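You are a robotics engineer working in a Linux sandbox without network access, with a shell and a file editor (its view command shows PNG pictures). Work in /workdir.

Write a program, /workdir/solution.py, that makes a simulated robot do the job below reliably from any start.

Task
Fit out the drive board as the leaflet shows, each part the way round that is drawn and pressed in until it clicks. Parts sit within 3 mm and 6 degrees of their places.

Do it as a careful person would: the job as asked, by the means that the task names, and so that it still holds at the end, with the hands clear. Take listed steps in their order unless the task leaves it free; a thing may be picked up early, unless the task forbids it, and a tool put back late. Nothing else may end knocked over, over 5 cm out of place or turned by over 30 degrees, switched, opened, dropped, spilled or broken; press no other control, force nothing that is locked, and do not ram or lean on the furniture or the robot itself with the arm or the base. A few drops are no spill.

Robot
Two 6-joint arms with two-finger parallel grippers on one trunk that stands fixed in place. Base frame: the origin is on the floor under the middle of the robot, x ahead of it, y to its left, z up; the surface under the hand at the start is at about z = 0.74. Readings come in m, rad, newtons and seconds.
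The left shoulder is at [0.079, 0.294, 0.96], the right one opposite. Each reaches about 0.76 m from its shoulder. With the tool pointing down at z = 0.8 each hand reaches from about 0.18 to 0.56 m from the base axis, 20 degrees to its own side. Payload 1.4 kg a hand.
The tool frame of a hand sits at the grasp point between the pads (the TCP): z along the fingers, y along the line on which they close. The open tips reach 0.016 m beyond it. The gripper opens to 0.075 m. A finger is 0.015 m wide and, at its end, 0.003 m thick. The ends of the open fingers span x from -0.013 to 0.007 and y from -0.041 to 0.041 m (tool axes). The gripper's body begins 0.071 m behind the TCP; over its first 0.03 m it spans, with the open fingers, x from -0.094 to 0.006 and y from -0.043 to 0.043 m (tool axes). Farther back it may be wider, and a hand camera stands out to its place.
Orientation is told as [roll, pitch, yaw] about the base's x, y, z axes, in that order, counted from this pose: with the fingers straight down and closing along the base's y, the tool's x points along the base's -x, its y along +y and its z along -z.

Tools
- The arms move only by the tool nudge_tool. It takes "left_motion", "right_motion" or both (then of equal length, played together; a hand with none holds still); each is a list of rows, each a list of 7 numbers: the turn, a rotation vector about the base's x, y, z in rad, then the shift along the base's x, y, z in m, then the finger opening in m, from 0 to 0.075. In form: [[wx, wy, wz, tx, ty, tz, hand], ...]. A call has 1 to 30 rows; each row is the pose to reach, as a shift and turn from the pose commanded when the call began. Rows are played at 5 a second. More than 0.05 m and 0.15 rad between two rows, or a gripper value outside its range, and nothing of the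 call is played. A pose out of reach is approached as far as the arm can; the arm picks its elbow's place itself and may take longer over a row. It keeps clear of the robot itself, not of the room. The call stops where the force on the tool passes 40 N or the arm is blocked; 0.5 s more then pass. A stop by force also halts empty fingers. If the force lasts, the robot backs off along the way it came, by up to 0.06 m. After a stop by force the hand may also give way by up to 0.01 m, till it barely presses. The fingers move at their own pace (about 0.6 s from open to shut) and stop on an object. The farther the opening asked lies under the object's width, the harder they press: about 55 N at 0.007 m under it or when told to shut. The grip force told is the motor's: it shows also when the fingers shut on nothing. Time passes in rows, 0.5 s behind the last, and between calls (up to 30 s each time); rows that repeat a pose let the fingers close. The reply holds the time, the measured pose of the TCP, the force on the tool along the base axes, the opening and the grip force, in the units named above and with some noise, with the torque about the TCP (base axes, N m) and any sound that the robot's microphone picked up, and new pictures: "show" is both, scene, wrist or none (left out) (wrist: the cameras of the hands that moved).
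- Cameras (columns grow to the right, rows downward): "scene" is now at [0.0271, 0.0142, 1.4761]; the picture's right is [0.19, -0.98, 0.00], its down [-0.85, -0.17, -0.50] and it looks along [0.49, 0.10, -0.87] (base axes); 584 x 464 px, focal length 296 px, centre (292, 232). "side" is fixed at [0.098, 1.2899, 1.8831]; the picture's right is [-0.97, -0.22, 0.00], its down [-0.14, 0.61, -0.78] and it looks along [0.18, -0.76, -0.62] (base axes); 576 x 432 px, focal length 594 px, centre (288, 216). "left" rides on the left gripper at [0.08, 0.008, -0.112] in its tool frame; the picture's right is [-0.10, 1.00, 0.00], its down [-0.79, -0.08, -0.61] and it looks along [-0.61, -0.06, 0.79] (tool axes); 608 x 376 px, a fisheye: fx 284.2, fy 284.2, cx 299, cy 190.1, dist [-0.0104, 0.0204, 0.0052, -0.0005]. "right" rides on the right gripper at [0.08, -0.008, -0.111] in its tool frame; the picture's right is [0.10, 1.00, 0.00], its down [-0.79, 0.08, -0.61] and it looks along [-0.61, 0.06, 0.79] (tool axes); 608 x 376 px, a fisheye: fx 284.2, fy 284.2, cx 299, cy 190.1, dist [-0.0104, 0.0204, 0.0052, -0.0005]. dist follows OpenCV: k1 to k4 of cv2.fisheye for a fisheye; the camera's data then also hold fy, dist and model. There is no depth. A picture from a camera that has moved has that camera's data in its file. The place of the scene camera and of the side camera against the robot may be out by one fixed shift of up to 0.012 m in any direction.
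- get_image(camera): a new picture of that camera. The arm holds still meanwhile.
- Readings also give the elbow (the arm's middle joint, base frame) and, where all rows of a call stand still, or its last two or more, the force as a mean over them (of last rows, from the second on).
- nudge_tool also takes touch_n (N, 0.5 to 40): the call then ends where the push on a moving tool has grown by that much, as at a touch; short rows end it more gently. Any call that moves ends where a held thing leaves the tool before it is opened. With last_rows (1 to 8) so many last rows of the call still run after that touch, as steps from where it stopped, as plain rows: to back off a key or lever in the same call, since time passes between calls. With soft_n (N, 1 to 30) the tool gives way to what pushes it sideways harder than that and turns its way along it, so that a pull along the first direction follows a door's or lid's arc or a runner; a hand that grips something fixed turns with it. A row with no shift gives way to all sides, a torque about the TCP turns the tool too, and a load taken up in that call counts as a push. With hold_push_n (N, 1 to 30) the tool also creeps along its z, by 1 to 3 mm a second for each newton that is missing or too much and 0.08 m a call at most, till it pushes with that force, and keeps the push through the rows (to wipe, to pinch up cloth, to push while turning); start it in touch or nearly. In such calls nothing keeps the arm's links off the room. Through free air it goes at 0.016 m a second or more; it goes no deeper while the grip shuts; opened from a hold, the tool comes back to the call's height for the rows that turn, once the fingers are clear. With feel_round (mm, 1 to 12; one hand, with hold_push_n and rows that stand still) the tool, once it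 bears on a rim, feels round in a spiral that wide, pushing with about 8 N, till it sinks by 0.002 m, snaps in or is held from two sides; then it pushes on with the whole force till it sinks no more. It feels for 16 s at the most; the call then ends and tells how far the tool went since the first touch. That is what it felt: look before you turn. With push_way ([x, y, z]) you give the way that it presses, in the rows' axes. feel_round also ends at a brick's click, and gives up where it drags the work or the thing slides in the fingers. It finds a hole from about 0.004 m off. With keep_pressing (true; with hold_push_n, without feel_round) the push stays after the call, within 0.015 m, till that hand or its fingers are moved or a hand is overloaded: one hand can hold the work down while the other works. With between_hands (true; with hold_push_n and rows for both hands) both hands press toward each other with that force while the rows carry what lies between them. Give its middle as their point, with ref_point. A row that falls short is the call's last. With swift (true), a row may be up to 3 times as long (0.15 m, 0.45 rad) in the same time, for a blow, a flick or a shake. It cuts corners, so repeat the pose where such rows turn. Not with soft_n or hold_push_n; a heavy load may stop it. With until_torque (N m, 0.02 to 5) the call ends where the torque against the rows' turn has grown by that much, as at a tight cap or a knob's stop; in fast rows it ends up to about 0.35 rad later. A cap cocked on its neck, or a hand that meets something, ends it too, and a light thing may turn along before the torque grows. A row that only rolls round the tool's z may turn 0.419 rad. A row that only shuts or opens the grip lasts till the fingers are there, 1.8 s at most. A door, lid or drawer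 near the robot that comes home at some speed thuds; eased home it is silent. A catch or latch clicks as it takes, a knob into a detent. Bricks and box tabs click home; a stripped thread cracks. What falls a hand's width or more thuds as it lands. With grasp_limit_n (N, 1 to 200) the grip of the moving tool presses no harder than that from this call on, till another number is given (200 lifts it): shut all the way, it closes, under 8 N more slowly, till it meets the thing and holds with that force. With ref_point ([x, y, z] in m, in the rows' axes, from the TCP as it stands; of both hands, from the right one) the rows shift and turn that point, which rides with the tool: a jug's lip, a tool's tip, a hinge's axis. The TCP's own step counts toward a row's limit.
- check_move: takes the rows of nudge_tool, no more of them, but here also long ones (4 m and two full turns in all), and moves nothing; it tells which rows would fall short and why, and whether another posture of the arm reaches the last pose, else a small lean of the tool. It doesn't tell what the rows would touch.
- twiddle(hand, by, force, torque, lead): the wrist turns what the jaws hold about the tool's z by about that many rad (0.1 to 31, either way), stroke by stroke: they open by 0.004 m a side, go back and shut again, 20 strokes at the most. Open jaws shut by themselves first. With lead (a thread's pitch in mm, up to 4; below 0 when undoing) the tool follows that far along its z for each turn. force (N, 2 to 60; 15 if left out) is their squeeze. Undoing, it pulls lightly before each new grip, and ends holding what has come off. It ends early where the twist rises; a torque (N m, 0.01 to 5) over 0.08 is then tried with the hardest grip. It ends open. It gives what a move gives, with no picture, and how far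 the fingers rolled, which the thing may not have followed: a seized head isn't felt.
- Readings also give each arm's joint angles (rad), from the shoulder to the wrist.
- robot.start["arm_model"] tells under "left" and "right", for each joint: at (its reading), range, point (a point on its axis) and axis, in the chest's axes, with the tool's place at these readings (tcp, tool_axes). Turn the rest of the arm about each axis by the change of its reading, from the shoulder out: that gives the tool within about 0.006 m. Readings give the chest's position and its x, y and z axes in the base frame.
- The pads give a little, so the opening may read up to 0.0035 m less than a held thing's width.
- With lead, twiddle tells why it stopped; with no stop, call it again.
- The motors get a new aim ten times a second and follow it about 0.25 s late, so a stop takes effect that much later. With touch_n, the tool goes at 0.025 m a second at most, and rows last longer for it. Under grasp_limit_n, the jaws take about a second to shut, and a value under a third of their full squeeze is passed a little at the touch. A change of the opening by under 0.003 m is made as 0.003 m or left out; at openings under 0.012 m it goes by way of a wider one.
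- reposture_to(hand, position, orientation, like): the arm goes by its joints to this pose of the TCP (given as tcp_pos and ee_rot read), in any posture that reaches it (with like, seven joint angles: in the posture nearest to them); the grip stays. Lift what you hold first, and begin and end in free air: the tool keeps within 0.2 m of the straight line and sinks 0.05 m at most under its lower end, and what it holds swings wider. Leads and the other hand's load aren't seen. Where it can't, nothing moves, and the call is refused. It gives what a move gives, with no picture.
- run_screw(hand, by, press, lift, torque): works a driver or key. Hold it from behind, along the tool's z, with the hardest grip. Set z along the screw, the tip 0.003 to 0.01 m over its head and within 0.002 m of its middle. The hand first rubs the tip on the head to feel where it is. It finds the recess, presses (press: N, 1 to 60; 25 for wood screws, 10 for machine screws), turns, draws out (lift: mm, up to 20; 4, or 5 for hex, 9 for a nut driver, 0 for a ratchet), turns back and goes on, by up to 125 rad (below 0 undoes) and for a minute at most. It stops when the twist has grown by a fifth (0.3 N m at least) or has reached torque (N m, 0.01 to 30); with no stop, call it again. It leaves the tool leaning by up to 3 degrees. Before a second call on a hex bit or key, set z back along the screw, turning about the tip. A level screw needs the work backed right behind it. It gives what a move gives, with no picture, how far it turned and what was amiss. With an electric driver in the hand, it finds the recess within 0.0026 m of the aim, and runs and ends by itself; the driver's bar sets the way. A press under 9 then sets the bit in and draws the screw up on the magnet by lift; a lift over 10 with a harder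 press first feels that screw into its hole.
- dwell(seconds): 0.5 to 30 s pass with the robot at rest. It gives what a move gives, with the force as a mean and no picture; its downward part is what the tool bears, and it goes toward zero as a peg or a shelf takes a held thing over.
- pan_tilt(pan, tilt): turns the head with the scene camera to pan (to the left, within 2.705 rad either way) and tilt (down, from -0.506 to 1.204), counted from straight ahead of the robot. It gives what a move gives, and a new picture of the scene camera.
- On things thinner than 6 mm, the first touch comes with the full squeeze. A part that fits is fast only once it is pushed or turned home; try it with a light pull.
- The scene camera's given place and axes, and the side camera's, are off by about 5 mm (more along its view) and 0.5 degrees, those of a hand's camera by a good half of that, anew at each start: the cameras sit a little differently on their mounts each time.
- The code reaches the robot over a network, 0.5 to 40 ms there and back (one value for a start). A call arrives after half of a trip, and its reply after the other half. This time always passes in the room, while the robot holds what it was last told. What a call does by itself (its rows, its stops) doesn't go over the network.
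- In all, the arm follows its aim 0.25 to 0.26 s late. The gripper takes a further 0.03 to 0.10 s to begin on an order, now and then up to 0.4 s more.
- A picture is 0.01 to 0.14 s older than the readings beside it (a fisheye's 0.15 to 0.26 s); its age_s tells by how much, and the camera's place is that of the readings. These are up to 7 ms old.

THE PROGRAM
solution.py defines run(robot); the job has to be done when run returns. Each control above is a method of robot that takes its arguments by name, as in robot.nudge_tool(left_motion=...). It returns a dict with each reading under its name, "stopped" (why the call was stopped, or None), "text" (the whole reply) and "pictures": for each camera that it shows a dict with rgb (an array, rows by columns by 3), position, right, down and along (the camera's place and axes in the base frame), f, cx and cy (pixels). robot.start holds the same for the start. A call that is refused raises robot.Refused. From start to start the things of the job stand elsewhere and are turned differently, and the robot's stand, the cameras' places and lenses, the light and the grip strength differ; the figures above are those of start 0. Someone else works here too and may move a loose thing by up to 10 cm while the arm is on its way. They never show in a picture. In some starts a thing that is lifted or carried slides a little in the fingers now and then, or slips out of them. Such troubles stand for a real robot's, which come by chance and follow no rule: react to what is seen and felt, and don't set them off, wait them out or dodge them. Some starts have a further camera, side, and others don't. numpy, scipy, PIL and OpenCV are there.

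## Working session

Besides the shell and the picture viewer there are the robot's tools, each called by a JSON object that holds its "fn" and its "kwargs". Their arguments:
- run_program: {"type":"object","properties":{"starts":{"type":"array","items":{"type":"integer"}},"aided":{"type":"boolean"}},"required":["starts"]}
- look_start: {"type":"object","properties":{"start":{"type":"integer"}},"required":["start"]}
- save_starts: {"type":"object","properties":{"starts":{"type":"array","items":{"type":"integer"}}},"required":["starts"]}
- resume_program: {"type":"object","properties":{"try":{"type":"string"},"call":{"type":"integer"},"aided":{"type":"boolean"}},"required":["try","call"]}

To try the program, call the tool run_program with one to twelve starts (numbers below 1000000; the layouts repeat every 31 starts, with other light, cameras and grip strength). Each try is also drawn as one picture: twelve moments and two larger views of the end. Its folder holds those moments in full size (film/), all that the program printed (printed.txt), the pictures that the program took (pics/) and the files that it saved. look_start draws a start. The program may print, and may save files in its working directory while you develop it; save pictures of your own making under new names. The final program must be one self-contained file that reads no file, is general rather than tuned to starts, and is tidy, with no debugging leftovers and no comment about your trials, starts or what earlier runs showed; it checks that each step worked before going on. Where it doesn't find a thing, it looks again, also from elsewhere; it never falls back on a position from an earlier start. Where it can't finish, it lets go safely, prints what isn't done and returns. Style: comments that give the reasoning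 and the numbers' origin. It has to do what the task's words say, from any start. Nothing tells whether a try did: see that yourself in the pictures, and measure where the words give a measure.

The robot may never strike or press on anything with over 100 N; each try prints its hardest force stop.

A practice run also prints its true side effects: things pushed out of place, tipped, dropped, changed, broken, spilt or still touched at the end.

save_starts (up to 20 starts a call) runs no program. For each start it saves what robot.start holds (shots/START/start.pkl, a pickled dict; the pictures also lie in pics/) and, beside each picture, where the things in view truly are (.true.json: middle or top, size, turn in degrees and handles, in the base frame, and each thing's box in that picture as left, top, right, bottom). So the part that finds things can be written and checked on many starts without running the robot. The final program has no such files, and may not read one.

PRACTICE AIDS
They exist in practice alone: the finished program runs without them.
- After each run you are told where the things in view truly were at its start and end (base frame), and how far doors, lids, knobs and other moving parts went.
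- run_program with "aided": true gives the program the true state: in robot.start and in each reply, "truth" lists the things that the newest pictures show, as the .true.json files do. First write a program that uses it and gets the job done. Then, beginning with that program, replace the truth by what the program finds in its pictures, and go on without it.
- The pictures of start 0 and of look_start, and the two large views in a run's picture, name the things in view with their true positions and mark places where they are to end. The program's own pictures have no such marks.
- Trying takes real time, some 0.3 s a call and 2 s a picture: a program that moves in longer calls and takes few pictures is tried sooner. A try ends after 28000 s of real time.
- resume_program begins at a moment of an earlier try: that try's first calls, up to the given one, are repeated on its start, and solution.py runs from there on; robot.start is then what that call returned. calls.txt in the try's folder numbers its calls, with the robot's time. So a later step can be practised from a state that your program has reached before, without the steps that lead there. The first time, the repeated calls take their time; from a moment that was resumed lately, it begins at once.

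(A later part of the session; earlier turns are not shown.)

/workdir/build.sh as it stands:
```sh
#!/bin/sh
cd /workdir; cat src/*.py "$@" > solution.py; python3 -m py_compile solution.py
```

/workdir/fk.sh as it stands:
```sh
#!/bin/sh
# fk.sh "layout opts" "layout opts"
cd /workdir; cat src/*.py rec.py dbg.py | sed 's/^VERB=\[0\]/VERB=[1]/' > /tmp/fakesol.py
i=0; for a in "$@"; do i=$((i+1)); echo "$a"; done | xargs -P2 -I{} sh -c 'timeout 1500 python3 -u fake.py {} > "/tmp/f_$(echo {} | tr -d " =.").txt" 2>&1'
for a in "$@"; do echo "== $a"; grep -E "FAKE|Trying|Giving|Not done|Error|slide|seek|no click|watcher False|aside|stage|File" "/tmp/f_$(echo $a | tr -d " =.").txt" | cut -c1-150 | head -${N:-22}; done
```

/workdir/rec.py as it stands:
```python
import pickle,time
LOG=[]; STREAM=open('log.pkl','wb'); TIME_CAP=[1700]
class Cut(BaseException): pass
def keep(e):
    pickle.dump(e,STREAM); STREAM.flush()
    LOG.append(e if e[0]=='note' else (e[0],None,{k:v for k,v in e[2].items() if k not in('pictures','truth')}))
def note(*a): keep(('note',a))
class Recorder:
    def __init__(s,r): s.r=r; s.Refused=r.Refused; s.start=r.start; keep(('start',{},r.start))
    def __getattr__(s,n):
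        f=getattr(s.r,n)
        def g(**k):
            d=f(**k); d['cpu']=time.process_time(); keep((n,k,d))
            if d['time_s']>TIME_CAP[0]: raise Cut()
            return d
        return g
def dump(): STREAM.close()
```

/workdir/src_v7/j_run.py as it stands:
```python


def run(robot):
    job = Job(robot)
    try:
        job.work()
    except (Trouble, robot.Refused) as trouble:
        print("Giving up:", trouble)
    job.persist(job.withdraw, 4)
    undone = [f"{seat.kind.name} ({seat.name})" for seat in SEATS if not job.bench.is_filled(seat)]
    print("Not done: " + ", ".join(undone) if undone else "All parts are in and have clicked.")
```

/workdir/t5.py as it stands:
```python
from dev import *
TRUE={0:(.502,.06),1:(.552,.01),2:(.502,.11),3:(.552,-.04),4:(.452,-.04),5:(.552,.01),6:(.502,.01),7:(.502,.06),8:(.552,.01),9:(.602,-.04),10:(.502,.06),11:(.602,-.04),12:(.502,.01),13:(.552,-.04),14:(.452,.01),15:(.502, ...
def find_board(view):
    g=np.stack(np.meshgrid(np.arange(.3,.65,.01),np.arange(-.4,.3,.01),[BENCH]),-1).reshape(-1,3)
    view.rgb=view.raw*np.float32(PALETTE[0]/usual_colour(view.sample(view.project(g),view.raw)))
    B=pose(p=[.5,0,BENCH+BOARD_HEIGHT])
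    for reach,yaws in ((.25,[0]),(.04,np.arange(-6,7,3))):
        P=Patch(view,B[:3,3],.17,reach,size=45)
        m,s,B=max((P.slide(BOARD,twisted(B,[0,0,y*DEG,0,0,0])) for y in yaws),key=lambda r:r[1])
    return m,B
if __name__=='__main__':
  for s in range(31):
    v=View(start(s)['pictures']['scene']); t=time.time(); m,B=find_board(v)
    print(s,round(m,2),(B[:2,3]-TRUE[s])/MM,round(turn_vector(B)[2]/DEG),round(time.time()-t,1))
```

```bash
cd /workdir && cat src/h_travel.py; sed -n 1,230p src/i_job.py
```

```text
# ---------------------------------------------------------------- getting about


def drawn_in(arm, T, most, bend=0.3):
    """The pose drawn toward the shoulder as far as the reach demands, or None if that takes more than so much (m)."""
    inward = -outward(arm.side, T[:3, 3])[:, 0]
    return next((P for way in np.linspace(0, most, 16) if arm.ease(P := shifted(T, way * inward), bend) > 0), None)


def raised(arm, T, height):
    """A pose over T to swing from. The wrist's friction shifts the command by millimetres, so reach is left to spare."""
    if T[2, 3] >= height and arm.ease(T, SWINGING_BEND) > 0:
        return T
    return drawn_in(arm, shifted(T, EZ * max(height - T[2, 3], 0)), 0.15, SWINGING_BEND)


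def lift(arm, height):
    """Slowly straight up. Where the reach ends, the way curves toward the shoulder as the tips come clear."""
    way = []
    for rise in np.linspace(0, height, 5)[1:]:
        above, most = shifted(arm.T, rise * EZ), rise ** 2 / 0.07
        within = drawn_in(arm, above, most, 1.5 * LEAST_BEND)
        way.append(shifted(above, -most * outward(arm.side, above[:3, 3])[:, 0]) if within is None else within)
    arm.follow([arm.reading_for(T) for T in way])


def swing_between(arm, A, B, bulge):
    """Readings from A to B in steps that a row may take. All joints turn evenly, with a bulge added on the way."""
    a, b = joints_for(arm.side, A), joints_for(arm.side, B)
    share = np.linspace(0, 1, 80)[:, None]
    joints = a + share * (b - a) + np.sin(np.pi * share) * bulge
    ease = arm.errors.slack(joints, 0.3)
    if ease.min() < min(ease[0], ease[-1], 0.1) - 0.01:
        return None
    way, last = [], A
    for T, ahead in itertools.pairwise(link_frames(arm.side, q)[6] for q in joints[1:]):
        distance, angle = gap(last, ahead)
        if distance > 0.04 or angle > 0.13:
            way.append(last := T)
    return way + [B]


def is_free(relief, arm, T, hand):
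    balls = arm_points(arm.side, joints_for(arm.side, T))
    return relief.room(carry(T, hand), 14) > 0.012 and relief.room(balls[balls[:, 0] > 0.2], 45) > 0.045


def apartness(arm, T, hand, other):
    """How much farther (m) than it should the arm at a pose stays from the other arm at a pose of its own."""
    balls = [arm_points(a.side, joints_for(a.side, P)) for a, P in ((arm, T), (arm.other, other))]
    return min(cdist(*balls).min() - 0.12, cdist(carry(T, hand), balls[1]).min() - 0.065,
               cdist(carry(other, BODY), balls[0]).min() - 0.065,
               hand_clearance(carry(inverse(other) @ T, hand), arm.other.opening) - 0.015)


def step_aside(arm, relief):
    """The step of 0.04 m that takes an arm farthest from the other one."""
    hand = np.vstack(hand_points(arm.opening))
    steps = [shifted(arm.T, 0.04 * unit(np.array(way))) for way in itertools.product((-1, 0, 1), repeat=3) if any(way)]
    steps = [T for T in steps if arm.ease(T) > 0 and is_free(relief, arm, T, hand)]
    if steps:
        arm.back_off(max(steps, key=lambda T: apartness(arm, T, hand, arm.other.T))[:3, 3] - arm.T[:3, 3])


def travel(arm, T, relief, jaws=None):
    """Up, across and down to a pose, at the least height that clears everything. The jaws move once the hand is up.

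    If the direct ways are barred, as by the other arm, ever wider detours are tried.
    """
    hand = [*hand_points(arm.opening), *hand_points(arm.opening if jaws is None else jaws)]
    if arm.load:
        hand.append(carry(inverse(arm.hold), surface_points(arm.load.kind.shape.solids, 10)))
    hand, here, other, ends = np.vstack(hand), arm.T, arm.other.T, []
    # Where the hands are close at the start or at the goal, it is enough that they come no closer.
    least = min(0, *(apartness(arm, P, hand, other) - 0.003 for P in (here, T)))

    def is_clear(P):
        return is_free(relief, arm, P, hand) and apartness(arm, P, hand, other) > least

    for height in BENCH + np.array([0.05, 0.08, 0.11, 0.14, 0.18, 0.23, 0.3]):
        A, B = raised(arm, here, height), raised(arm, T, height)
        if A is not None and B is not None and is_clear(A) and is_clear(B):
            if all(apartness(arm, P, hand, other) > least - 0.005 for P in between(here, A) + between(B, T)):
                ends.append((A, B))
    bulges = np.random.default_rng(0).normal(size=(120, 6)) * np.linspace(0.15, 0.6, 120)[:, None]
    for (A, B), bulge in [(pair, 0) for pair in ends] + list(zip(itertools.cycle(ends), bulges)):
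        start, end = arm.reading if A is here else arm.reading_for(A), arm.errors.reading_for(B)
        across = swing_between(arm, start, end, bulge)
        if across and all(map(is_clear, map(arm.errors.true, across[-2::-1]))):
            arm.local = np.zeros(6)
            up = [] if A is here else between(arm.reading, start)
            down = [] if B is T else between(end, arm.reading_for(T), 0.03)
            if jaws is not None:
                arm.follow(up)
                up = []
            if arm.ease(T, SWINGING_BEND) < 0:
                arm.follow(up + across, jaws)
                up = across = []
            arm.follow(up + across + down, jaws)
            return
    raise Trouble(f"there is no free way for the {arm.name} arm")


def parking(side):
    return pose(aimed(0.6 * side, 0), (0.27, 0.46 * side, 1.0))


LOOKING = attitudes(range(-135, 136, 15), range(-20, 71, 10), (0, 45, -45, 90, -90))
# Places in the camera's frame that lie in the upper half of its picture, clear of the fingers, and a cost for each.
SIGHTS, SIGHT_COSTS = (np.array(column) for column in zip(*[
    (distance * unit(np.array([right, -up, 1])), cost) for distance in (0.18, 0.22, 0.26, 0.3, 0.35)
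    for right, up, cost in ((0, 0.21, 0), (0, 0.42, 0.3), (0.4, 0.25, 0.5), (-0.4, 0.25, 0.5))]))


def from_side(heading, slope, distance):
    """A wish for a camera that looks toward a heading, at a slope from straight down (degrees), from that far."""
    eye = -distance * aimed(heading * DEG, slope * DEG)[:, 2]
    return lambda offsets: np.linalg.norm(offsets - eye, axis=1) / 0.05


def viewpoint(arm, points, wish, relief, scene, rivals):
    """The best tool pose for seeing some points past a scene, clear of the other arm at each of its rival poses.

    The wish gives the cost of camera places, counted from the points' middle. The hand stays higher than the
    tallest loose thing, the card in its stand, in case that has been moved.
    """
    middle, hand = points.mean(0), np.vstack(hand_points(WIDEST))
    tools = poses(LOOKING[:, None], middle - carry(arm.mount, SIGHTS) @ LOOKING.transpose(0, 2, 1))
    eyes, ease = (tools @ arm.mount)[:, :3, 3], arm.ease(tools)
    cost = wish(eyes - middle) + np.tile(SIGHT_COSTS, len(LOOKING)) + np.abs(tools[:, 2, 1]) + np.exp(-np.abs(ease) / 0.2)
    order = np.flatnonzero(ease > 0.12)
    rough = carry_all(tools[order], hand[::9])
    free = (relief.room(rough, 18) > 0.02) & (rough[..., 2].min(1) > BENCH + 0.08)
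    for other in rivals:
        free[free] = hand_clearance(carry(inverse(other), rough[free]), arm.other.opening) > 0.055
    best, least = None, np.inf
    for k in sorted(order[free], key=cost.__getitem__)[:400]:
        if cost[k] >= least:
            break
        to = points - eyes[k]
        total = cost[k] + 5 * (cast(scene, eyes[k], unit(to))[0] < np.linalg.norm(to, axis=1)).mean()
        if total < least and is_free(relief, arm, shifted(tools[k], -0.01 * EZ), hand):
            if all(apartness(arm, tools[k], hand, other) > 0.035 for other in rivals):
                best, least = tools[k], total
    if best is None:
        raise Trouble(f"the {arm.name} hand finds no place to look from")
    return best


# ---------------------------------------------------------------- the job

# Where parts may be set down: between the board and the bench's front edge, in the board's frame.
STAGE = np.array([(-0.215, -0.3, 0), (0, -0.3, 0), (0, 0.27, 0), (-0.215, 0.27, 0)])
# Looks of the left hand, mirrored for the right one: the point in the board's frame, then the arguments of from_side.
FIRST_LOOKS = [((-0.16, 0.22), 20, 25, 0.3), ((0.07, 0.17), -15, 25, 0.3), ((-0.13, 0.03), 0, 25, 0.3),
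               ((-0.02, 0.06), -85, 35, 0.27)]
FURTHER_LOOKS = [((0.13, 0.05), -70, 30, 0.24), ((0.1, 0.24), 0, 20, 0.24), ((-0.17, 0.08), -60, 20, 0.24),
                 ((-0.08, 0.27), -30, 20, 0.24), ((0, 0.05), 0, 10, 0.24), ((-0.1, 0.2), -110, 30, 0.24)]
# Attempts at a socket: the steps of force (N), a shift across the slot, and rocking turns. Push fits take 6 to 30 N, but
# a part that won't go mostly sits on the rim, as the pictures may be a millimetre out, or it is in but tilted.
ROCKS = 3 * DEG * np.array([EX, -EX, EY, -EY])
ATTEMPTS = [((15, 21, 25), 0, ()), ((15, 21, 25), 0.9 * MM, ROCKS), ((15, 21, 26, 30), -0.9 * MM, ROCKS)]
MOST_STROKES = 24


class Job:
    def __init__(self, robot):
        self.robot, self.bench = robot, Bench()
        self.arms = [Arm(robot, name) for name in SIDES]
        self.arms[0].other, self.arms[1].other = self.arms[::-1]
        self.dislikes = {}  # for each kind, what its holds cost extra after they failed, by arm and hold
        self.tried = None  # the kind, arm and hold that are being tried
        self.strokes = []
        # A fit in a picture that shows too little of a thing ends in a ValueError.
        self.troubles = Trouble, robot.Refused, ValueError

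    @property
    def holder(self):
        return next((arm for arm in self.arms if arm.load), None)

    @property
    def unsure(self):
        """The kinds of the things that aren't where they were last seen."""
        return [t.kind for t in self.bench.things if not t.sure]

    # ------------------------------------------------------------ looking

    def park(self, arm):
        if gap(arm.T, parking(arm.side))[0] > 0.04:
            travel(arm, parking(arm.side), self.bench.relief())

    def face(self, arm, point, wish):
        """Turn a hand's camera on a patch of the bench."""
        patch = point + 0.025 * np.array([(x, y, 0.2) for x in (-1, 0, 1) for y in (-1, 0, 1)])
        relief = self.bench.relief()
        travel(arm, viewpoint(arm, patch, wish, relief, self.bench.scene(), [arm.other.T]), relief, WIDEST)

    def on_bench(self, arm, x, y):
        return carry(self.bench.board, (x, arm.side * y, -BOARD_HEIGHT))

    def survey(self):
        """Find the board with the head's camera, and all else with the hands' cameras, which learn their errors on it."""
        bench = self.bench
        for arm in self.arms:
            self.park(arm)
        overview = View(self.robot.pan_tilt(pan=0.0, tilt=1.0)["pictures"]["scene"])
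        bench.find_board(overview)
        bench.find_leaflets(overview)
        for arm in self.arms:
            views = []
            for place, heading, slope, distance in FIRST_LOOKS:
                self.face(arm, self.on_bench(arm, *place), from_side(arm.side * heading, slope, distance))
                views.append(arm.picture())
                bench.balance(views[-1])
            self.park(arm)
            arm.fit_mount(views)
            for k in (2, 3, 1, 0):
                arm.local = np.zeros(6)
                arm.place(views[k])
                bench.balance(views[k])
                if not arm.errors.sights:
                    bench.aim_at_board(views[k])
                bench.locate_camera(arm, views[k], reaches=(10, 6, 3, 2))
                gain = bench.balance(views[k])
                arm.gain = gain if arm.gain is None else arm.gain
            arm.local = np.zeros(6)
            bench.views += views
        bench.review()

    def look(self, arm, at_load=False):
        """A picture from a hand. The board in it tells where the hand truly is. Held parts count as hiding it."""
        for _ in range(2):  # once more if the board doesn't fit, for the arm may still have been swaying
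            view = arm.picture()
            bare = view.hand + [(shape, inverse(view.T) @ T) for shape, T in whole_hand(arm.other.T, arm.other.opening)]
            view.hand = bare + [(a.load.kind.shape, inverse(view.T) @ a.load_pose) for a in self.arms if a.load]
            self.bench.balance(view)
            if self.bench.locate_camera(arm, view, reaches=(8, 4, 2)):
                break
        view.hand = bare if at_load else view.hand
        return view

    def seek(self, kinds):
        """Look round the places of things that have moved, then all over the bench, till those kinds are complete."""
        bench, arms, looks = self.bench, [arm for arm in self.arms if not arm.load], []
        for thing in [t for t in bench.things if not t.sure]:
            arm = min(arms, key=lambda a: np.linalg.norm(shoulder(a.side) - thing.middle))
            looks += [(arm, np.r_[thing.middle[:2], BENCH], arm.side * heading, 20, 0.26) for heading in (0, -70)]
        first = len(looks)
        for group in (FURTHER_LOOKS[:1], FURTHER_LOOKS[1:]):
            looks += [(arm, self.on_bench(arm, *place), arm.side * heading, *more)
                      for arm in arms for place, heading, *more in group]
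        for count, (arm, point, *side) in enumerate(looks, 1):
            self.park(arm.other)
            self.face(arm, point, from_side(*side))
            bench.views.append(self.look(arm))
            if count >= first:
                bench.review()
                if not any(map(bench.lacks, kinds)):
                    return
        bench.views = []
        raise Trouble("not in sight: " + ", ".join(kind.name for kind in kinds if bench.lacks(kind)))

    def refit(self, arm, thing):
        """Fit a thing that is at rest in a new picture. Without the board in view, it gives the hand's height."""
        view, others = self.look(arm), self.bench.scene(thing)
        prior = stiffness((0.6, 0.6, 5), (4, 4, 0.8 if view.placed else 3))
        fit = fit_part([view], thing.kind, thing.T, prior, others, (8, 4, 2))
        score = agreement([view], thing.kind, fit.T, others)
        self.bench.views = [view]
        if Edges(view, thing.kind.shape, thing.T, others, 2).sharp.sum() < 10:
            return score  # it is hidden from here, so the picture tells nothing about it
        if score < PRESENT:
            thing.sure = False
            raise Trouble(f"the {thing.kind.name} isn't where it was")
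        rise = 0 if view.placed else (carry(fit.T, thing.kind.middle) - thing.middle)[2]
        arm.local[5] -= rise
        thing.T = fit.T
        thing.check_way_round([view], others)
        thing.T = shifted(thing.T, -rise * EZ)
        return score

    def find_load(self, arm, earlier=0):
        """Measure how a part sits in the jaws, and tell how well that agrees with the pictures.

        That takes both hands' cameras: the holding hand's own one judges depth too poorly. If the earlier agreement is
        given, the hold is only refined, unless the pictures now agree so much worse that the part may have slipped.
        """
        views = [self.look(arm, at_load=True), self.look(arm.other, at_load=True)]
        kind, others, tool = arm.load.kind, self.bench.scene(), arm.T
        # Between the pads it slides and turns about the line on which they close, and it rocks a little.
        prior = stiffness((2, 3, 1.5), (2.5, 0.6, 2.5), tool)
        fits = [fit_part(views, kind, arm.load_pose, prior * (6 if earlier else 1), others, (6, 3, 2)).T]
        scores = [agreement(views, kind, fits[0], others)]
        if not earlier or scores[0] < 0.85 * earlier:
            slipped = sorted(tool @ SLIPS @ inverse(arm.hold), key=lambda T: -agreement(views, kind, T, others))
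            fits += [fit_part(views, kind, T, prior, others, (6, 3, 2)).T for T in slipped[:4]]
            scores += [agreement(views, kind, T, others) - 0.03 for T in fits[1:]]  # a slip has to be clearly better
        if max(scores) > PRESENT:
            arm.load.T = fits[np.argmax(scores)]
            is_turned = arm.load.check_way_round(views, others)
            arm.hold = inverse(arm.load.T) @ tool
            if is_turned:
                raise Trouble(f"the {kind.name} is another way round than it seemed")
        return max(scores)

    # ------------------------------------------------------------ handling

    def take(self, thing, pick, aside):
        """Come down on a part with two looks on the way, grasp it and lift it."""
        arm, hold, relief = pick.arm, pick.hold, self.bench.relief(thing)
        plays = [p for p in (0.014, 0.01) if relief.room(carry(thing.T @ hold, hand_points(pick.span + p)[0]), 3) > MM]
        self.tried = thing.kind, arm, pick.number
        self.park(arm.other)
        travel(arm, shifted(thing.T @ hold, HOVER * EZ), self.bench.relief(), pick.span + max(plays, default=0.007))
        for height, step in ((0.012, 0.015), (0, 0.008)):
            planned = thing.T
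            self.refit(arm, thing)
            distance, angle = gap(planned @ hold, thing.T @ hold)
            if distance > 0.008 or angle > 10 * DEG:
                raise Trouble(f"the {thing.kind.name} lies otherwise than it seemed")
            arm.go(shifted(thing.T @ hold, height * EZ), step, within=0.01 if height else 0.001)
        self.grasp(arm, thing, thing.T, pick.number, pick.span)
        self.bench.take(thing)
        if aside or pick.span != holds_of(thing.kind).width[pick.number]:
            arm.meant = None
        lift(arm, 0.036)
        arm.popped = None  # if a part came out of a socket just now, it is the one in the hand

    def grasp(self, arm, thing, T, number, span):
        """Shut the jaws on a part at pose T. They centre it and mostly turn it square; the pads give by up to 3.5 mm."""
        holds, opened = holds_of(thing.kind), arm.jaws
        hold, width = holds.T[number], holds.width[number]
        arm.wait(3, jaws=0)
        # Jaws that close along the pins may pass over them, and then hold the body alone.
        body = thing.kind.grips[0][0].points @ hold[:3, 1]
        if abs(hold[2, 1]) > 0.9 and arm.opening < np.ptp(body) + 1.5 * MM:
            hold, width = shifted(hold, hold[:3, 1] * (body.mean() - hold[:3, 3] @ hold[:3, 1])), round(np.ptp(body), 4)
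        if not width - 4 * MM < arm.opening < span + 1.5 * MM:
            arm.wait(3, jaws=max(opened, arm.opening + 0.006))
            thing.sure, self.bench.views = False, []
            raise Trouble(f"the {arm.name} hand didn't get the {thing.kind.name} as meant")
        H, square = inverse(T) @ arm.T, arm.opening < width + 1.5 * MM
        if square:
            H = turned(H, np.cross(H[:3, 1], hold[:3, 1]), thing.kind.middle)
        arm.load, arm.width, arm.meant = thing, width if square else round(arm.opening + MM, 3), number
        arm.hold = shifted(H, H[:3, 1] * ((hold - H)[:3, 3] @ H[:3, 1]))

    def let_go(self, arm, T, seat=None):
        """Open, lift the hand and look whether the part has stayed at pose T."""
        thing, arm.load = arm.load, None
        thing.T, thing.seat = T, seat
        self.bench.things.append(thing)
        arm.wait(3, jaws=arm.opening + 0.008)
        lift(arm, HOVER)
        self.refit(arm, thing)

    def set_down(self, arm, T):
        self.park(arm.other)
        travel(arm, shifted(T, 0.02 * EZ) @ arm.hold, self.bench.relief())
        self.look(arm)
        arm.go(T @ arm.hold, step=0.008, within=0.001)
        self.let_go(arm, settled(arm.load.kind, arm.load_pose))

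    def hand_over(self, giver, number, meeting):
        """The other hand comes up along its fingers, guided by its own camera, and shuts before this one opens."""
        taker, thing, relief = giver.other, giver.load, self.bench.relief()
        hold, width = holds_of(thing.kind).T[number], holds_of(thing.kind).width[number]
        self.tried = thing.kind, taker, number
        self.park(taker)
        travel(giver, meeting @ giver.hold, relief)
        travel(taker, giver.load_pose @ hold @ STANDOFF, relief, width + PASSING_PLAY)
        self.find_load(giver)
        holds = holds_of(thing.kind)
        cramped = taker.ease(np.array([giver.load_pose @ hold, giver.load_pose @ hold @ STANDOFF])).min() < 0.07
        if cramped or holds.passing_costs(giver.hold, giver.width, -MM)[holds.takers == number] == np.inf:
            raise Trouble(f"the {thing.kind.name} has slid in the {giver.name} hand")
        try:
            for back, within in ((0.028, 0.01), (0, 0.001), (0, 0.001)):
                view = self.look(taker, at_load=True)
```

```bash
cd /workdir && sed -n 231,520p src/i_job.py; cat src/j_run.py
```

```text
                prior = stiffness(1.2, 2 if view.placed else 4)
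                seen = fit_part([view], thing.kind, giver.load_pose, prior, self.bench.scene(), (10, 6, 3, 2)).T
                target = seen @ hold @ pose(p=-back * EZ)
                if gap(taker.T, target)[0] > 1.2 * MM:
                    taker.go(target, step=0.012, within=within)
            if gap(taker.T, target)[0] > 4 * MM:
                raise Trouble(f"the {taker.name} hand doesn't get to the {thing.kind.name}")
            self.grasp(taker, thing, seen, number, width)
            giver.load, thing.sure = None, True
            giver.wait(3, jaws=giver.width + PASSING_PLAY)
        finally:
            empty = taker if giver.load else giver
            empty.back_off(-0.07 * empty.T[:3, 2])
        self.park(giver)

    def post_watcher(self, arm, T):
        """Set the idle hand where its camera sees the held part at pose T across the other camera's line of sight."""
        tool, points = T @ arm.hold, carry(T, surface_points(arm.load.kind.shape.solids, 9))
        sight = unit((tool @ arm.mount)[:3, 3] - points.mean(0))

        def wish(offsets):
            ways = unit(offsets)
            return np.linalg.norm(offsets, axis=1) / 0.08 + 4 * (ways @ sight) ** 2 + 3 * np.abs(ways[:, 2] - 0.55)

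        relief, scene = self.bench.relief(), self.bench.scene() + whole_hand(tool, arm.opening)
        # The robot keeps its arms apart by their commands, and the command of a press lies well beyond the part.
        rivals = [tool, shifted(tool, HOVER * EZ), arm.bearing(shifted(tool, -0.01 * EZ), inverse(arm.hold)[:3, 3], 25)]
        try:
            travel(arm.other, viewpoint(arm.other, points, wish, relief, scene, rivals), relief, WIDEST)
        except Trouble:
            return False
        return True

    def line_up(self, arm, goal, watched):
        """Bring the held part to a pose from above, in steps, with a look after each."""
        score = self.find_load(arm) if watched else 0
        for count, height in enumerate((0.006, 0, 0, 0)):
            arm.go(arm.eased(shifted(goal, height * EZ), arm.hold) @ arm.hold, step=0.01, within=0.003 if height else 0.0006)
            if watched and count < 2:
                score = self.find_load(arm, score)
            else:
                self.look(arm)
            miss = twist_between(arm.load_pose, arm.eased(goal, arm.hold))
            if not height and np.linalg.norm(miss[3:5]) < 0.7 * MM and np.linalg.norm(miss[:3]) < 1.5 * DEG:
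                break

    def plug(self, arm, seat, goal):
        """Line the part up over its socket, press it in till it clicks, and check that it stays there."""
        kind, mouth = arm.load.kind, shifted(goal, EZ * seat.depth)
        self.tried = kind, arm, arm.meant
        self.park(arm.other)
        travel(arm, shifted(mouth, 0.025 * EZ) @ arm.hold, self.bench.relief())
        watched = self.post_watcher(arm, mouth)
        for forces, shift, rocks in ATTEMPTS:
            across = shift * (EX if kind is CARD else EY)
            self.line_up(arm, shifted(mouth, 2.5 * MM * EZ + across), watched)
            arm.clicked = arm.hindered = False
            arm.play(between(arm.aim, shifted(arm.aim, EZ * (goal[2, 3] + 5 * MM - arm.load_pose[2, 3])), 0.004))
            arm.press(arm.eased(shifted(goal, across), arm.hold) @ arm.hold, inverse(arm.hold)[:3, 3], forces, rocks)
            if arm.clicked:
                return self.let_go(arm, goal, seat)
            arm.back_off(EZ * (seat.depth + 0.008), 0.008)
            if arm.hindered:
                self.park(arm.other)
                watched = False
        self.dislike(kind, arm, arm.meant)
        raise Trouble(f"the {kind.name} didn't click in")

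    def slide(self, thing, stroke):
        """Come down with a pusher on or behind a part, and move the part along the bench."""
        arm, tip, hold = stroke.pusher.arm, pose(p=stroke.pusher.lowest(stroke.axes[None])[0]), stroke.pusher.arm.hold
        self.strokes.append(stroke)
        self.park(arm.other)
        travel(arm, stroke.pusher.at(stroke.axes[None], stroke.way[0] + 0.03 * EZ)[0], self.bench.relief(), 0)
        if arm.load and self.post_watcher(arm, arm.load_pose):
            self.find_load(arm)
            tip = inverse(arm.hold) @ hold @ tip
            self.park(arm.other)
        self.refit(arm, thing)
        tips = [pose(stroke.axes, point + (thing.middle - stroke.origin) * [1, 1, 0]) for point in stroke.way]
        tools = [drawn_in(arm, arm.eased(T, inverse(tip)) @ inverse(tip), 8 * MM, 1.3 * LEAST_BEND) for T in tips]
        if any(T is None for T in tools):
            raise Trouble(f"the {arm.name} arm can't reach so far")
        arm.go(shifted(tools[0], 5 * MM * EZ), step=0.008, within=0.001)
        aims = [arm.bearing(arm.reading_for(T), tip[:3, 3], stroke.force) for T in tools]
        thing.T, thing.sure, self.bench.views = shifted(thing.T, stroke.shift), False, []
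        arm.play(between(arm.aim, aims[0], 0.004) + aims[:1])
        if not arm.reply["stopped"]:
            arm.play(aims[1:] + aims[-1:])
        arm.back_off(0.03 * EZ - 4 * MM * outward(arm.side, arm.T[:3, 3])[:, 0], 0.008)

    # ------------------------------------------------------------ deciding

    def plan(self, thing, relief=None):
        """The plan for a part and the first free seat of its kind."""
        bench, kind = self.bench, thing.kind
        seat = next(seat for seat in SEATS if seat.kind is kind and not bench.is_filled(seat))
        relief = relief or bench.relief(thing)
        dislike = self.dislikes.setdefault(kind, np.zeros((2, len(holds_of(kind).T))))
        return Plan(self.arms, seat, bench.board, relief, relief.free_spots(carry(bench.board, STAGE), 4), dislike)

    def carry_on(self, arm):
        """Plug the held part in, pass it to the other hand or set it down, whichever is the cheapest way on."""
        plan, cost, goal, takers = self.plan(arm.load), np.inf, None, []
        if arm.meant is not None:
            cost, goal = plan.seat_pose(arm)
            takers = plan.takers(arm) if cost > PASSING + 0.5 else []
        stage_cost, stage = plan.stage_pose(arm) if min([cost] + [c for c, _ in takers]) > REGRASP + 2 else (np.inf, None)
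        for taker_cost, number in takers:
            if taker_cost < min(cost, stage_cost):
                meeting = meeting_pose(arm, plan.holds.T[number], plan.relief)
                if meeting is not None:
                    return self.hand_over(arm, number, meeting)
        if min(cost, stage_cost) == np.inf:
            raise Trouble(f"there is no place for the {arm.load.kind.name}")
        if cost <= stage_cost:
            return self.plug(arm, plan.seat, goal)
        return self.set_down(arm, stage)

    def fetch(self, things, aside):
        """Take the handiest of some parts. If none can be taken, make room or slide one nearer."""
        pick, thing = min(((self.plan(t).pick(t.T, aside), t) for t in things), key=lambda pair: pair[0].cost)
        if pick.cost < np.inf:
            self.take(thing, pick, aside)
            return
        hard = [(t, aside) for t in things] + [(t, True) for t in self.neighbours(thing)]
        if not any(self.get_at(*pair) for pair in hard):
            thing.sure = False  # it may have been moved since, or have been seen wrongly
            raise Trouble(f"the {thing.kind.name} is out of reach")

    def neighbours(self, thing):
        others = [t for t in self.bench.loose() if t is not thing and t.kind is not CARD]
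        apart = {t: np.linalg.norm(t.middle - thing.middle) for t in others}
        return sorted((t for t in others if apart[t] < 0.16), key=apart.get)

    def get_at(self, thing, aside):
        """Make one move toward a part that can't be grasped: clear a neighbour away, or slide it. Tells if there is one."""
        bench = self.bench
        movable = {t: pick for t in self.neighbours(thing) if (pick := self.plan(t).pick(t.T, True)).cost < np.inf}
        if thing.kind is not CARD and self.plan(thing).pick(thing.T, aside).cost < np.inf:
            return False
        hindering = [t for t in movable if self.plan(thing, bench.relief(thing, t)).pick(thing.T, aside).cost < np.inf]
        stroke = Stroke(np.inf)
        if not hindering and thing.kind is not CARD and len(self.strokes) < MOST_STROKES:
            pushers = [Pusher(arm) for arm in self.arms]
            stroke = plan_stroke(pushers, thing, bench.relief(thing), self.strokes)
            if movable and stroke.cost > 15:
                cleared = plan_stroke(pushers, thing, bench.relief(thing, *movable), self.strokes)
                hindering = list(movable) if cleared.cost < stroke.cost - 5 else []
        if hindering:
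            self.take(hindering[0], movable[hindering[0]], True)
        elif stroke.cost < np.inf:
            self.slide(thing, stroke)
        return bool(hindering) or stroke.cost < np.inf

    def will_be_awkward(self, thing):
        """Whether a part near or behind the board is much harder to take once the earlier steps are done."""
        bench, place = self.bench, [seat.kind for seat in SEATS].index(thing.kind)
        x, y, _ = carry(inverse(bench.board), thing.middle)
        if place == 0 or x < (0 if abs(y) > 0.18 else -0.12):
            return False
        gone = [t for t in bench.loose() if t.kind in [seat.kind for seat in SEATS[:place]]]
        later = bench.relief(thing, *gone, seated=SEATS[:place])
        cost = self.plan(thing, later).pick(thing.T, False).cost
        return cost == np.inf or cost > self.plan(thing).pick(thing.T, False).cost + REGRASP

    def awkward_parts(self):
        """The outermost first, as the way out from behind the board leads sideways."""
        things = filter(self.will_be_awkward, self.bench.loose())
        return sorted(things, key=lambda t: -abs(t.middle[1] - self.bench.board[1, 3]))

    def tidy(self):
        """The move that is due before any new part is taken. Tells whether there was one."""
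        for arm in self.arms:
            if arm.popped is not None:
                self.bench.unseat(arm.popped)
                arm.popped = None
        if self.holder:
            self.carry_on(self.holder)
        elif self.unsure:
            self.seek(self.unsure)
        else:
            return False
        return True

    def complete_survey(self):
        missing = [kind for kind in WANTED if kind.grips and self.bench.lacks(kind)]
        if missing:
            self.seek(missing)
        return True

    def gather(self):
        """Bring forward what the card and the drivers would shut off behind the board."""
        if self.tidy():
            return False
        awkward = self.awkward_parts()
        if awkward:
            self.fetch(awkward, True)
        return not awkward

    def nudge_with_card(self):
        """Where no finger gets down behind the board, the card does: held for its slot, it stands out by 0.04 m."""
        bench, arm = self.bench, self.holder
        if self.unsure:
            self.seek(self.unsure)
            return False
        stuck = [t for t in self.awkward_parts() if self.plan(t).pick(t.T, True).cost == np.inf]
        cards = [t for t in bench.loose() if t.kind is CARD]
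        if stuck and cards and not arm:
            self.fetch(cards, False)
            return False
        for thing in stuck if arm else ():
            stroke = plan_stroke([Pusher(arm, arm.load)], thing, bench.relief(thing), self.strokes)
            if stroke.cost < np.inf:
                self.slide(thing, stroke)
                return False
        return True

    def fill(self, seat):
        if self.tidy():
            return False
        if self.bench.is_filled(seat):
            return True
        things = [t for t in self.bench.loose() if t.kind is seat.kind]
        if things:
            # One that stands loose in a socket has to go first, since it bars that socket.
            self.fetch([t for t in things if self.bench.is_slotted(t.kind, t.T)] or things, False)
        else:
            self.seek([seat.kind])
        return False

    def dislike(self, kind, arm, number):
        """Add to the cost of an arm's holds that lie within 20 degrees of one that failed."""
        self.dislikes[kind][self.arms.index(arm)] += 0.7 * are_alike(holds_of(kind).T, holds_of(kind).T[number], 20)

    def recover(self):
        """After a trouble: part arms that hinder each other, note what has fallen, and distrust the hold that was tried."""
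        if "other arm" in self.arms[0].reply["text"]:
            for arm in 2 * self.arms:
                step_aside(arm, self.bench.relief())
        for arm in self.arms:
            if arm.load:
                arm.wait(2)
            if arm.has_lost_load:
                thing, arm.load = arm.load, None
                thing.T, thing.sure = settled(thing.kind, arm.load_pose), False
                self.bench.things.append(thing)
                self.bench.views, self.tried = [], None
        if self.tried:
            self.dislike(*self.tried)

    def persist(self, task, patience):
        """Make a task's moves till it says that it is done, through so many troubles. Tells whether it is."""
        for _ in range(60):
            try:
                self.tried = None
                if task():
                    return True
            except self.troubles as trouble:
                print("Trying again:", trouble)
                self.recover()
                patience -= 1
                if patience == 0:
                    break
        return False

    def withdraw(self):
        """Set down whatever is still held and take both hands away."""
        if self.holder:
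            self.holder.meant = None
            self.carry_on(self.holder)
            return False
        self.arms.reverse()
        for arm in self.arms:
            self.park(arm)
        return True

    def work(self):
        self.survey()
        self.persist(self.complete_survey, 1)
        if not self.persist(self.gather, 4):
            self.persist(self.nudge_with_card, 4)
            self.persist(self.gather, 4)
        # Each round takes in one more step, and so puts back any earlier part that has come out before it goes on.
        for count in range(1, len(STEPS) + 2):
            if not all([self.persist(functools.partial(self.fill, seat), 10) for step in STEPS[:count] for seat in step]):
                break


def run(robot):
    job = Job(robot)
    try:
        job.work()
    except job.troubles as trouble:
        print("Giving up:", trouble)
    job.persist(job.withdraw, 4)
    undone = [f"{seat.kind.name} ({seat.name})" for seat in SEATS if not job.bench.is_filled(seat)]
    print("Not done: " + ", ".join(undone) if undone else "All parts are in and have clicked.")
```

```bash
cd /workdir && for i in $(seq 1 56); do if pgrep -f fake.py >/dev/null; then sleep 10; else break; fi; done; cat /tmp/fk25.txt; tail -5 /tmp/f_25.txt
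```

```text
== 25
  File "solution.py", line 2541, in _
  File "solution.py", line 2025, in survey
  File "solution.py", line 2509, in g
  File "/workdir/fake.py", line 45, in pan_tilt
  File "/workdir/fake.py", line 32, in render
NameError: name 'painted' is not defined
FAKE seated 0 time 4.800000000000002 0.7925024032592773
                                                                     ^^^^^^^
NameError: name 'painted' is not defined

cpu 2
FAKE seated 0 time 4.800000000000002 0.7925024032592773
```

```bash
cd /workdir && cat fake.py
```

```text
"""A crude kinematic stand-in for the robot, to shake out program errors."""
from dev import *
from t5 import TRUE
class Refused(Exception): pass
def inside(shape,T,pts,tol):
    p=carry(inverse(T),pts); out=np.zeros(len(p),bool)
    for s in shape.solids: out|=(p@s.planes[:,:3].T+s.planes[:,3]).max(1)<-tol
    return out
class FakeRobot:
    Refused=Refused
    def __init__(s,layout,seed=0,move=0,slip=0,drop=0):
        s.rng=np.random.default_rng(seed); s.start=start(layout); s.B=pose(p=(*TRUE[layout],.768)); s.time=0; s.move,s.slip,s.drop=move,slip,drop
        s.err={h:Errors(SIDES[h]) for h in SIDES}
        for e in s.err.values(): e.values=e.values+e.SPREAD*s.rng.normal(size=len(e.SPREAD))*.6
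        s.read={h:tool(s.start,h) for h in SIDES}; s.cmd=dict(s.read); s.w={h:.075 for h in SIDES}; s.held={h:None for h in SIDES}
        s.mount={h:inverse(s.read[h])@View(s.start['pictures'][h]).told for h in SIDES}
        s.things=[]; fuses=[BLUE,GREEN,YELLOW]
        for t in truth(layout):
            n=t['name'].split()[-1]; c=np.array(t['centre'] if 'centre' in t else t['top'])
            k={'card':CARD,'relay':RELAY,'jumper':JUMPER,'tray':TRAY,'holder':HOLDER,'stand':STAND}.get(n) or (n=='fuse' and fuses.pop()) or (n=='driver' and (RED if t['size'][1]>.037 else PURPLE))
            if not k: continue
            rest=pose(p=EZ*.008) if k is CARD else max(k.rests,key=lambda r:r[0][2,2])[0] if k in(RED,PURPLE,TRAY,HOLDER,STAND) else max(k.rests,key=lambda r:abs(r[0][2,1]))[0]
            yaw=t['yaw']+90 if rest[2,2]>.9 else t['yaw']+180-np.arctan2(rest[1,2],rest[0,2])/DEG
            s.things.append(Thing(k,pose(turn(EZ*yaw*DEG),(*c[:2],BENCH))@shifted(rest,-carry(rest,k.middle)*[1,1,0]))); s.things[-1].tilt=t['tilt']
        for k,n in WANTED.items():
            if sum(t.kind is k for t in s.things)<n: print('fake lacks',k.name)
        s.leaf=Shape([Solid([(x+190,y,z) for y in ys for x,z in((0,-28),(3,-28),(130,197),(133,197))],'white') for ys in((-170,180),(-680,-335))])
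    def T(s,h): return s.err[h].true(s.read[h])
    def render(s,p,T):
        v=View(p,T); H,W=v.raw.shape[:2]; uv=np.stack(np.meshgrid(np.arange(W),np.arange(H)),-1).reshape(-1,2)
        sc=[(NEXT_TABLE,s.B),(BOARD,s.B),(s.leaf,s.B),(Shape([box((-300,900),2000,(-40,-28.5),'mat',False)]),s.B)]+[(t.kind.shape,t.T) for t in s.things]+[x for h in SIDES for x in seen_hand(s.T(h),s.w[h])]
        hits=cast(sc,T[:3,3],v.rays(uv)); im=np.where(hits[3][:,None]>=0,painted(hits[3],hits[4])[:,0],90)*v.shows(uv,-1)[:,None]
        im=cv2.GaussianBlur(im.reshape(H,W,3),(0,0),.7)*[.9,.85,.8]+s.rng.normal(0,1.5,(H,W,3))
        return np.uint8(im.clip(0,255))
    def reply(s,show=(),**k):
        d=dict(time_s=s.time,stopped=None,text='',pictures={}); d.update(k)
        for h in SIDES:
            d[h+'_tcp_pos']=s.read[h][:3,3].tolist(); d[h+'_ee_rot']=Rotation.from_matrix(s.read[h][:3,:3]@DOWN).as_euler('xyz').tolist(); d[h+'_width']=s.w[h]; d[h+'_wrist_force']=[0,0,0]; d[h+'_grip_force']=55*bool(s.held[h])
        for h in show:
            C=s.read[h]@s.mount[h]; p=dict(s.start['pictures'][h],position=C[:3,3],right=C[:3,0],down=C[:3,1],along=C[:3,2])
            p['rgb']=s.render(p,s.T(h)@s.mount[h]); d['pictures'][h]=p
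        return d
    def pan_tilt(s,pan,tilt):
        p=dict(s.start['pictures']['scene']); C=pose(turn(EZ*pan)@turn(EY*tilt)@np.array([[0,0,1],[-1,0,0],[0,-1,0.]]),(.03,0,1.476))
        p.update(position=C[:3,3],right=C[:3,0],down=C[:3,1],along=C[:3,2]); p['rgb']=s.render(p,shifted(C,[.004,-.005,.003])); d=s.reply(); d['pictures']['scene']=p; return d
    def settle(s,t,rest=None):
        rest=max(t.kind.rests,key=lambda r:r[0][2,:3]@t.T[2,:3])[0] if rest is None else rest
        R=turn(np.cross(t.T[:3,:3]@rest[2,:3],EZ))@t.T[:3,:3]; yaw=R@rest[:3,:3].T; m=t.middle
        z=BENCH+BOARD_HEIGHT*(np.abs(m[:2]-s.B[:2,3])<(.092,.125)).all()
        t.T=pose(turn(EZ*np.arctan2(yaw[1,0],yaw[0,0])),(*m[:2],z))@shifted(rest,-carry(rest,t.kind.middle)*[1,1,0])
    def jaws(s,h,w):
        o='left' if h=='right' else 'right'
        if s.held[h]:
            t=s.held[h][0]
            if w>s.w[h]+.001:
                s.held[h]=None; s.w[h]=w
                if not t.seat and not s.held[o]:
                    if carry(t.T,t.kind.shape.corners)[:,2].min()>BENCH+.004: print('FAKE: let go from',carry(t.T,t.kind.shape.corners)[:,2].min())
                    s.settle(t)
            return
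        if w<s.w[h]:
            T=s.T(h); g=np.array([(x,0,z) for x in(-.006,0,.006) for z in(0,.005,.01,.015)])
            for t in s.things:
                if np.linalg.norm(t.middle-T[:3,3])>.08: continue
                e=[]
                for sg in(1,-1):
                    e.append(min(cast([(t.kind.shape,t.T)],carry(T,p+EY*sg*s.w[h]/2),-sg*T[None,:3,1])[0][0] for p in g))
                if sum(e)<s.w[h]:
                    if not t.seat and not(s.held[o] and s.held[o][0] is t): t.T=shifted(t.T,T[:3,1]*(e[0]-e[1])/2)
                    s.w[h]=s.w[h]-sum(e)-.001; s.held[h]=[t,inverse(T)@t.T]; return
        s.w[h]=w
    def nudge_tool(s,left_motion=None,right_motion=None,show=None,**k):
        h='left' if left_motion else 'right'; rows=np.array(left_motion or right_motion); c0=s.cmd[h]; last=c0; heard=None; stopped=None
        if not 1<=len(rows)<=30 or rows[:,6].min()<0 or rows[:,6].max()>.075: raise Refused('rows')
        for r in rows:
            T=twisted(c0,r[:6]); d,a=gap(last,T); last=T
            if d>.05 or a>.15: raise Refused(f'step {d} {a}')
        for r in rows:
            T=twisted(c0,r[:6]); s.time+=.2; q=joints_for(SIDES[h],T)
            if np.minimum(q-LOWEST-[0,0,.02,0,0,0],HIGHEST-q).min()<0: print('FAKE: out of reach',q); break
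            before=s.T(h); s.cmd[h]=s.read[h]=T; s.jaws(h,r[6]); H=s.held[h]; moved=gap(before,s.T(h))[0]
            if H:
                t=H[0]
                if t.seat: s.read[h]=s.err[h].reading_for(t.T@inverse(H[1])); continue
                if moved>.02 and s.rng.random()<s.slip: H[1]=pose(turn(EY*s.rng.normal()*.1),(s.rng.normal()*.002,0,.003))@H[1]; print('FAKE: slip')
                t.T=s.T(h)@H[1]
                if moved>.02 and s.rng.random()<s.drop:
                    s.held[h]=None; s.w[h]=0; s.settle(t,t.kind.rests[s.rng.integers(len(t.kind.rests))][0]); stopped='held thing left the tool'; print('FAKE: drop',t.middle); break
                for seat in SEATS:
                    G=s.B@seat.T; off=t.T[:3,3]-G[:3,3]
                    if seat.kind is t.kind and np.abs(off[:2]).max()<.012 and off[2]<seat.depth and len(H)==2:
                        G=min((G@pose(turn(EZ*a)) for a in(0,np.pi)[:1+t.kind.either_way]),key=lambda G:gap(G,t.T)[1])
                        ok=np.abs(off[:2]).max()<.0018 and gap(G,t.T)[1]<.07
                        if not ok: print('FAKE: missed',off*1000,gap(G,t.T)[1]/DEG)
                        H.append((seat,ok,G if ok else shifted(t.T,-EZ*off[2])))
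                if len(H)==3:
                    seat,ok,G=H[2]; z=t.T[2,3]-G[2,3]
                    if z>seat.depth+.0005: H.pop()
                    else:
                        if ok and z<-.007: t.seat=seat; heard='snap'
                        t.T=shifted(G,EZ*(0 if t.seat else max(z,.005) if ok else seat.depth)); s.read[h]=s.err[h].reading_for(t.T@inverse(H[1]))
            tips,rest=hand_points(round(s.w[h],4)); P=carry(s.T(h),np.vstack([tips,rest]))
            if P[:,2].min()<BENCH-.001: print('FAKE: bench hit',P[:,2].min())
            if inside(BOARD,s.B,P,.001).any() or inside(s.leaf,s.B,P,0).any(): print('FAKE: board/leaflet hit',s.time)
            for t in s.things:
                if (not H or t is not H[0]) and np.linalg.norm(t.middle-s.T(h)[:3,3])<.2 and inside(t.kind.shape,t.T,P,.001).any():
                    way=(s.T(h)-before)[:3,3]
                    if s.w[h]<.003 and not t.seat and (way[2]<-.5*moved or getattr(s,'drag',None) is t):
                        s.drag=t; t.T=twisted(t.T,np.r_[0,0,s.rng.normal()*.02,way*[1,1,0]*.9])
                    elif s.w[h]<.003 and not t.seat and abs(way[2])<.5*moved:
                        for _ in range(60):
                            if inside(t.kind.shape,t.T,P,0).any(): t.T=twisted(t.T,np.r_[0,0,s.rng.normal()*.02,unit(way*[1,1,0])*.001])
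                    else: print('FAKE: hit',t.kind.name,round(s.time,1))
                if not H and not t.seat and t.kind.grips and t.kind is not CARD and .08<np.linalg.norm(t.middle-s.T(h)[:3,3])<.12 and not any(x and x[0] is t for x in s.held.values()) and s.rng.random()<s.move:
                    R=Relief([(BOARD,s.B),(s.leaf,s.B)]+[(u.kind.shape,u.T) for u in s.things if u is not t])
                    for _ in range(20):
                        N=twisted(t.T,np.r_[0,0,s.rng.uniform(-1,1),s.rng.uniform(-.07,.07,2),0]); m=carry(N,t.kind.middle)
                        if R.room(m[None],40)>0 and m[0]>s.B[0,3]-.23: t.T=N; print('FAKE: moved',t.kind.name); break
        s.time+=.5
        if stopped: s.cmd[h]=s.read[h]
        return s.reply([h] if show=='wrist' else (),heard=heard,stopped=stopped)
if __name__=='__main__':
    G={}; exec(compile(open('/tmp/fakesol.py').read(),'solution.py','exec'),G)
    kw=dict(a.split('=') for a in sys.argv[2:]); rb=FakeRobot(int(sys.argv[1]),**{k:eval(v) for k,v in kw.items()}); os.chdir('/tmp'); t0=time.time()
    G['run'](rb); print('FAKE seated',sum(t.seat is not None for t in rb.things),'time',rb.time,time.time()-t0)
```

```bash
cd /workdir && sed -i 's/painted(hits\[3\],hits\[4\])/USUAL_PALETTE.painted(hits[3],hits[4])/' fake.py && timeout 570 ./fk.sh "25" "22"; tail -3 /tmp/f_25.txt
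```

```text
== 25
t43 slide loop jumper at [675. -14.] right F1 c19 lean 44 az 45 close [-0.8 -0.1 -0.6] at [672.  10. 750.] by [ 17. -62.]
t57 seek ['loop jumper']
t72 slide loop jumper at [691. -78.] right F1 c10 lean 48 az 29 close [0.3 0.7 0.6] at [695. -54. 750.] by [ -0. -32.]
t86 seek ['loop jumper']
t96 slide loop jumper at [ 693. -113.] right F1 c9 lean 50 az 46 close [-0.7  0.7  0. ] at [688. -82. 750.] by [ 10. -39.]
t107 seek ['loop jumper']
t120 slide loop jumper at [ 700. -146.] right F1 c6 lean 50 az 33 close [-0.6  0.8  0. ] at [ 710. -123.  750.] by [ -6. -23.]
t129 seek ['loop jumper']
t147 slide loop jumper at [ 693. -169.] right F1 c6 lean 44 az 42 close [-0.8  0.2 -0.5] at [ 689. -138.  745.] by [  6. -23.]
t154 seek ['loop jumper']
t176 slide loop jumper at [ 698. -186.] right F1 c5 lean 52 az 20 close [0.6 0.2 0.8] at [ 722. -177.  750.] by [-21. -12.]
t188 seek ['loop jumper']
t317 stage lean 30 az 60 close [-0.9  0.5  0. ] at [329. 159. 773.]
t457 stage lean 0 az 30 close [ 0.5 -0.9  0. ] at [ 329. -121.  772.]
t755 stage lean 60 az -60 close [ 0.9  0.5 -0. ] at [ 330. -330.  782.]
t808 stage lean 36 az 54 close [-0.8  0.6  0. ] at [322. 229. 762.]
FAKE seated 13 time 889.0000000000416 422.7416560649872
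== 22
t44 slide yellow fuse at [ 670. -103.] right F1 c9 lean 44 az 38 close [-0.4  0.9  0.2] at [669. -75. 745.] by [ 12. -21.]
t55 seek ['yellow fuse']
t177 stage lean 36 az 90 close [-1. -0.  0.] at [354.  89. 772.]
t473 stage lean 50 az -61 close [0.9 0.5 0. ] at [ 325. -250.  758.]
t618 stage lean 54 az 60 close [-0.9  0.5  0. ] at [329. 160. 768.]
FAKE seated 13 time 768.1000000000258 371.66939973831177
All parts are in and have clicked.
cpu 418
FAKE seated 13 time 889.0000000000416 422.7416560649872
```

```bash
cd /workdir && sed -i 's/TIME_CAP=\[1700\]/TIME_CAP=[2500]/' rec.py && ./build.sh rec.py dbg.py && tail -30 dbg.py && df -h /workdir | tail -1 && du -sh runs
```

```text
@wrap(Job,'line_up')
def _(old,s,arm,goal,*a):
    n=len(LOG); r=old(s,arm,goal,*a); say(1,f"  lined {twist_between(goal,arm.load_pose)/U} looks {sum(e[0]=='note' and e[1][0]=='look' for e in LOG[n:])}"); return r
@wrap(Job,'let_go')
def _(old,s,arm,T,*a):
    say(2,f"  let go at {twist_between(T,arm.load_pose)/U}")
    return old(s,arm,T,*a)
@wrap(Job,'recover')
def _(old,s):
    say(1,f"{now(s)} TROUBLE {traceback.format_exc()[-200:]}"); old(s)
@wrap(Arm,'press')
def _(old,arm,home,point,forces,rocks):
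    n=len(LOG); H=arm.reading_for(home); z0=twist_between(H,arm.reading)/U; old(arm,home,point,forces,rocks); txt=f'  press {arm.clicked} from {z0}'
    for e in LOG[n:]:
        if e[0]=='nudge_tool':
            d=e[2]; T=pose(Rotation.from_euler("xyz",d[arm.name+"_ee_rot"]).as_matrix()@DOWN,d[arm.name+'_tcp_pos'])
            txt+=f"\n     {twist_between(H,T)/U} F{np.array(d[arm.name+'_wrist_force'])} {d.get('heard') or ''} {d['stopped'] or ''}"
    say(2,txt)
    if not arm.clicked: say(0,f"t{arm.reply['time_s']:.0f} no click {arm.load.kind.name}")
@wrap(Arm,'play')
def _(old,arm,*a,**k):
    old(arm,*a,**k); d=arm.reply
    if 'out of reach' in d['text']: say(0 if 'meet' in d['text'] else 1,f"  !! t{d['time_s']:.0f} {arm.name} {d['text'][d['text'].index('out of reach')+44:][:60]}")
    if d['stopped'] or (d.get('heard') and 'snap' not in str(d['heard'])): say(0,f"  !! t{d['time_s']:.0f} {arm.name} {str(d['stopped'])[:90]} heard {d.get('heard')}")
real_run=run
def run(robot):
    try: real_run(Recorder(robot))
    except Cut: print('CUT')
    except Exception: print(traceback.format_exc()[-900:])
    finally: dump(); print(f'cpu {time.process_time():.0f}')
/dev/vda        252G   18G   64G  22% /
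15G	runs
```

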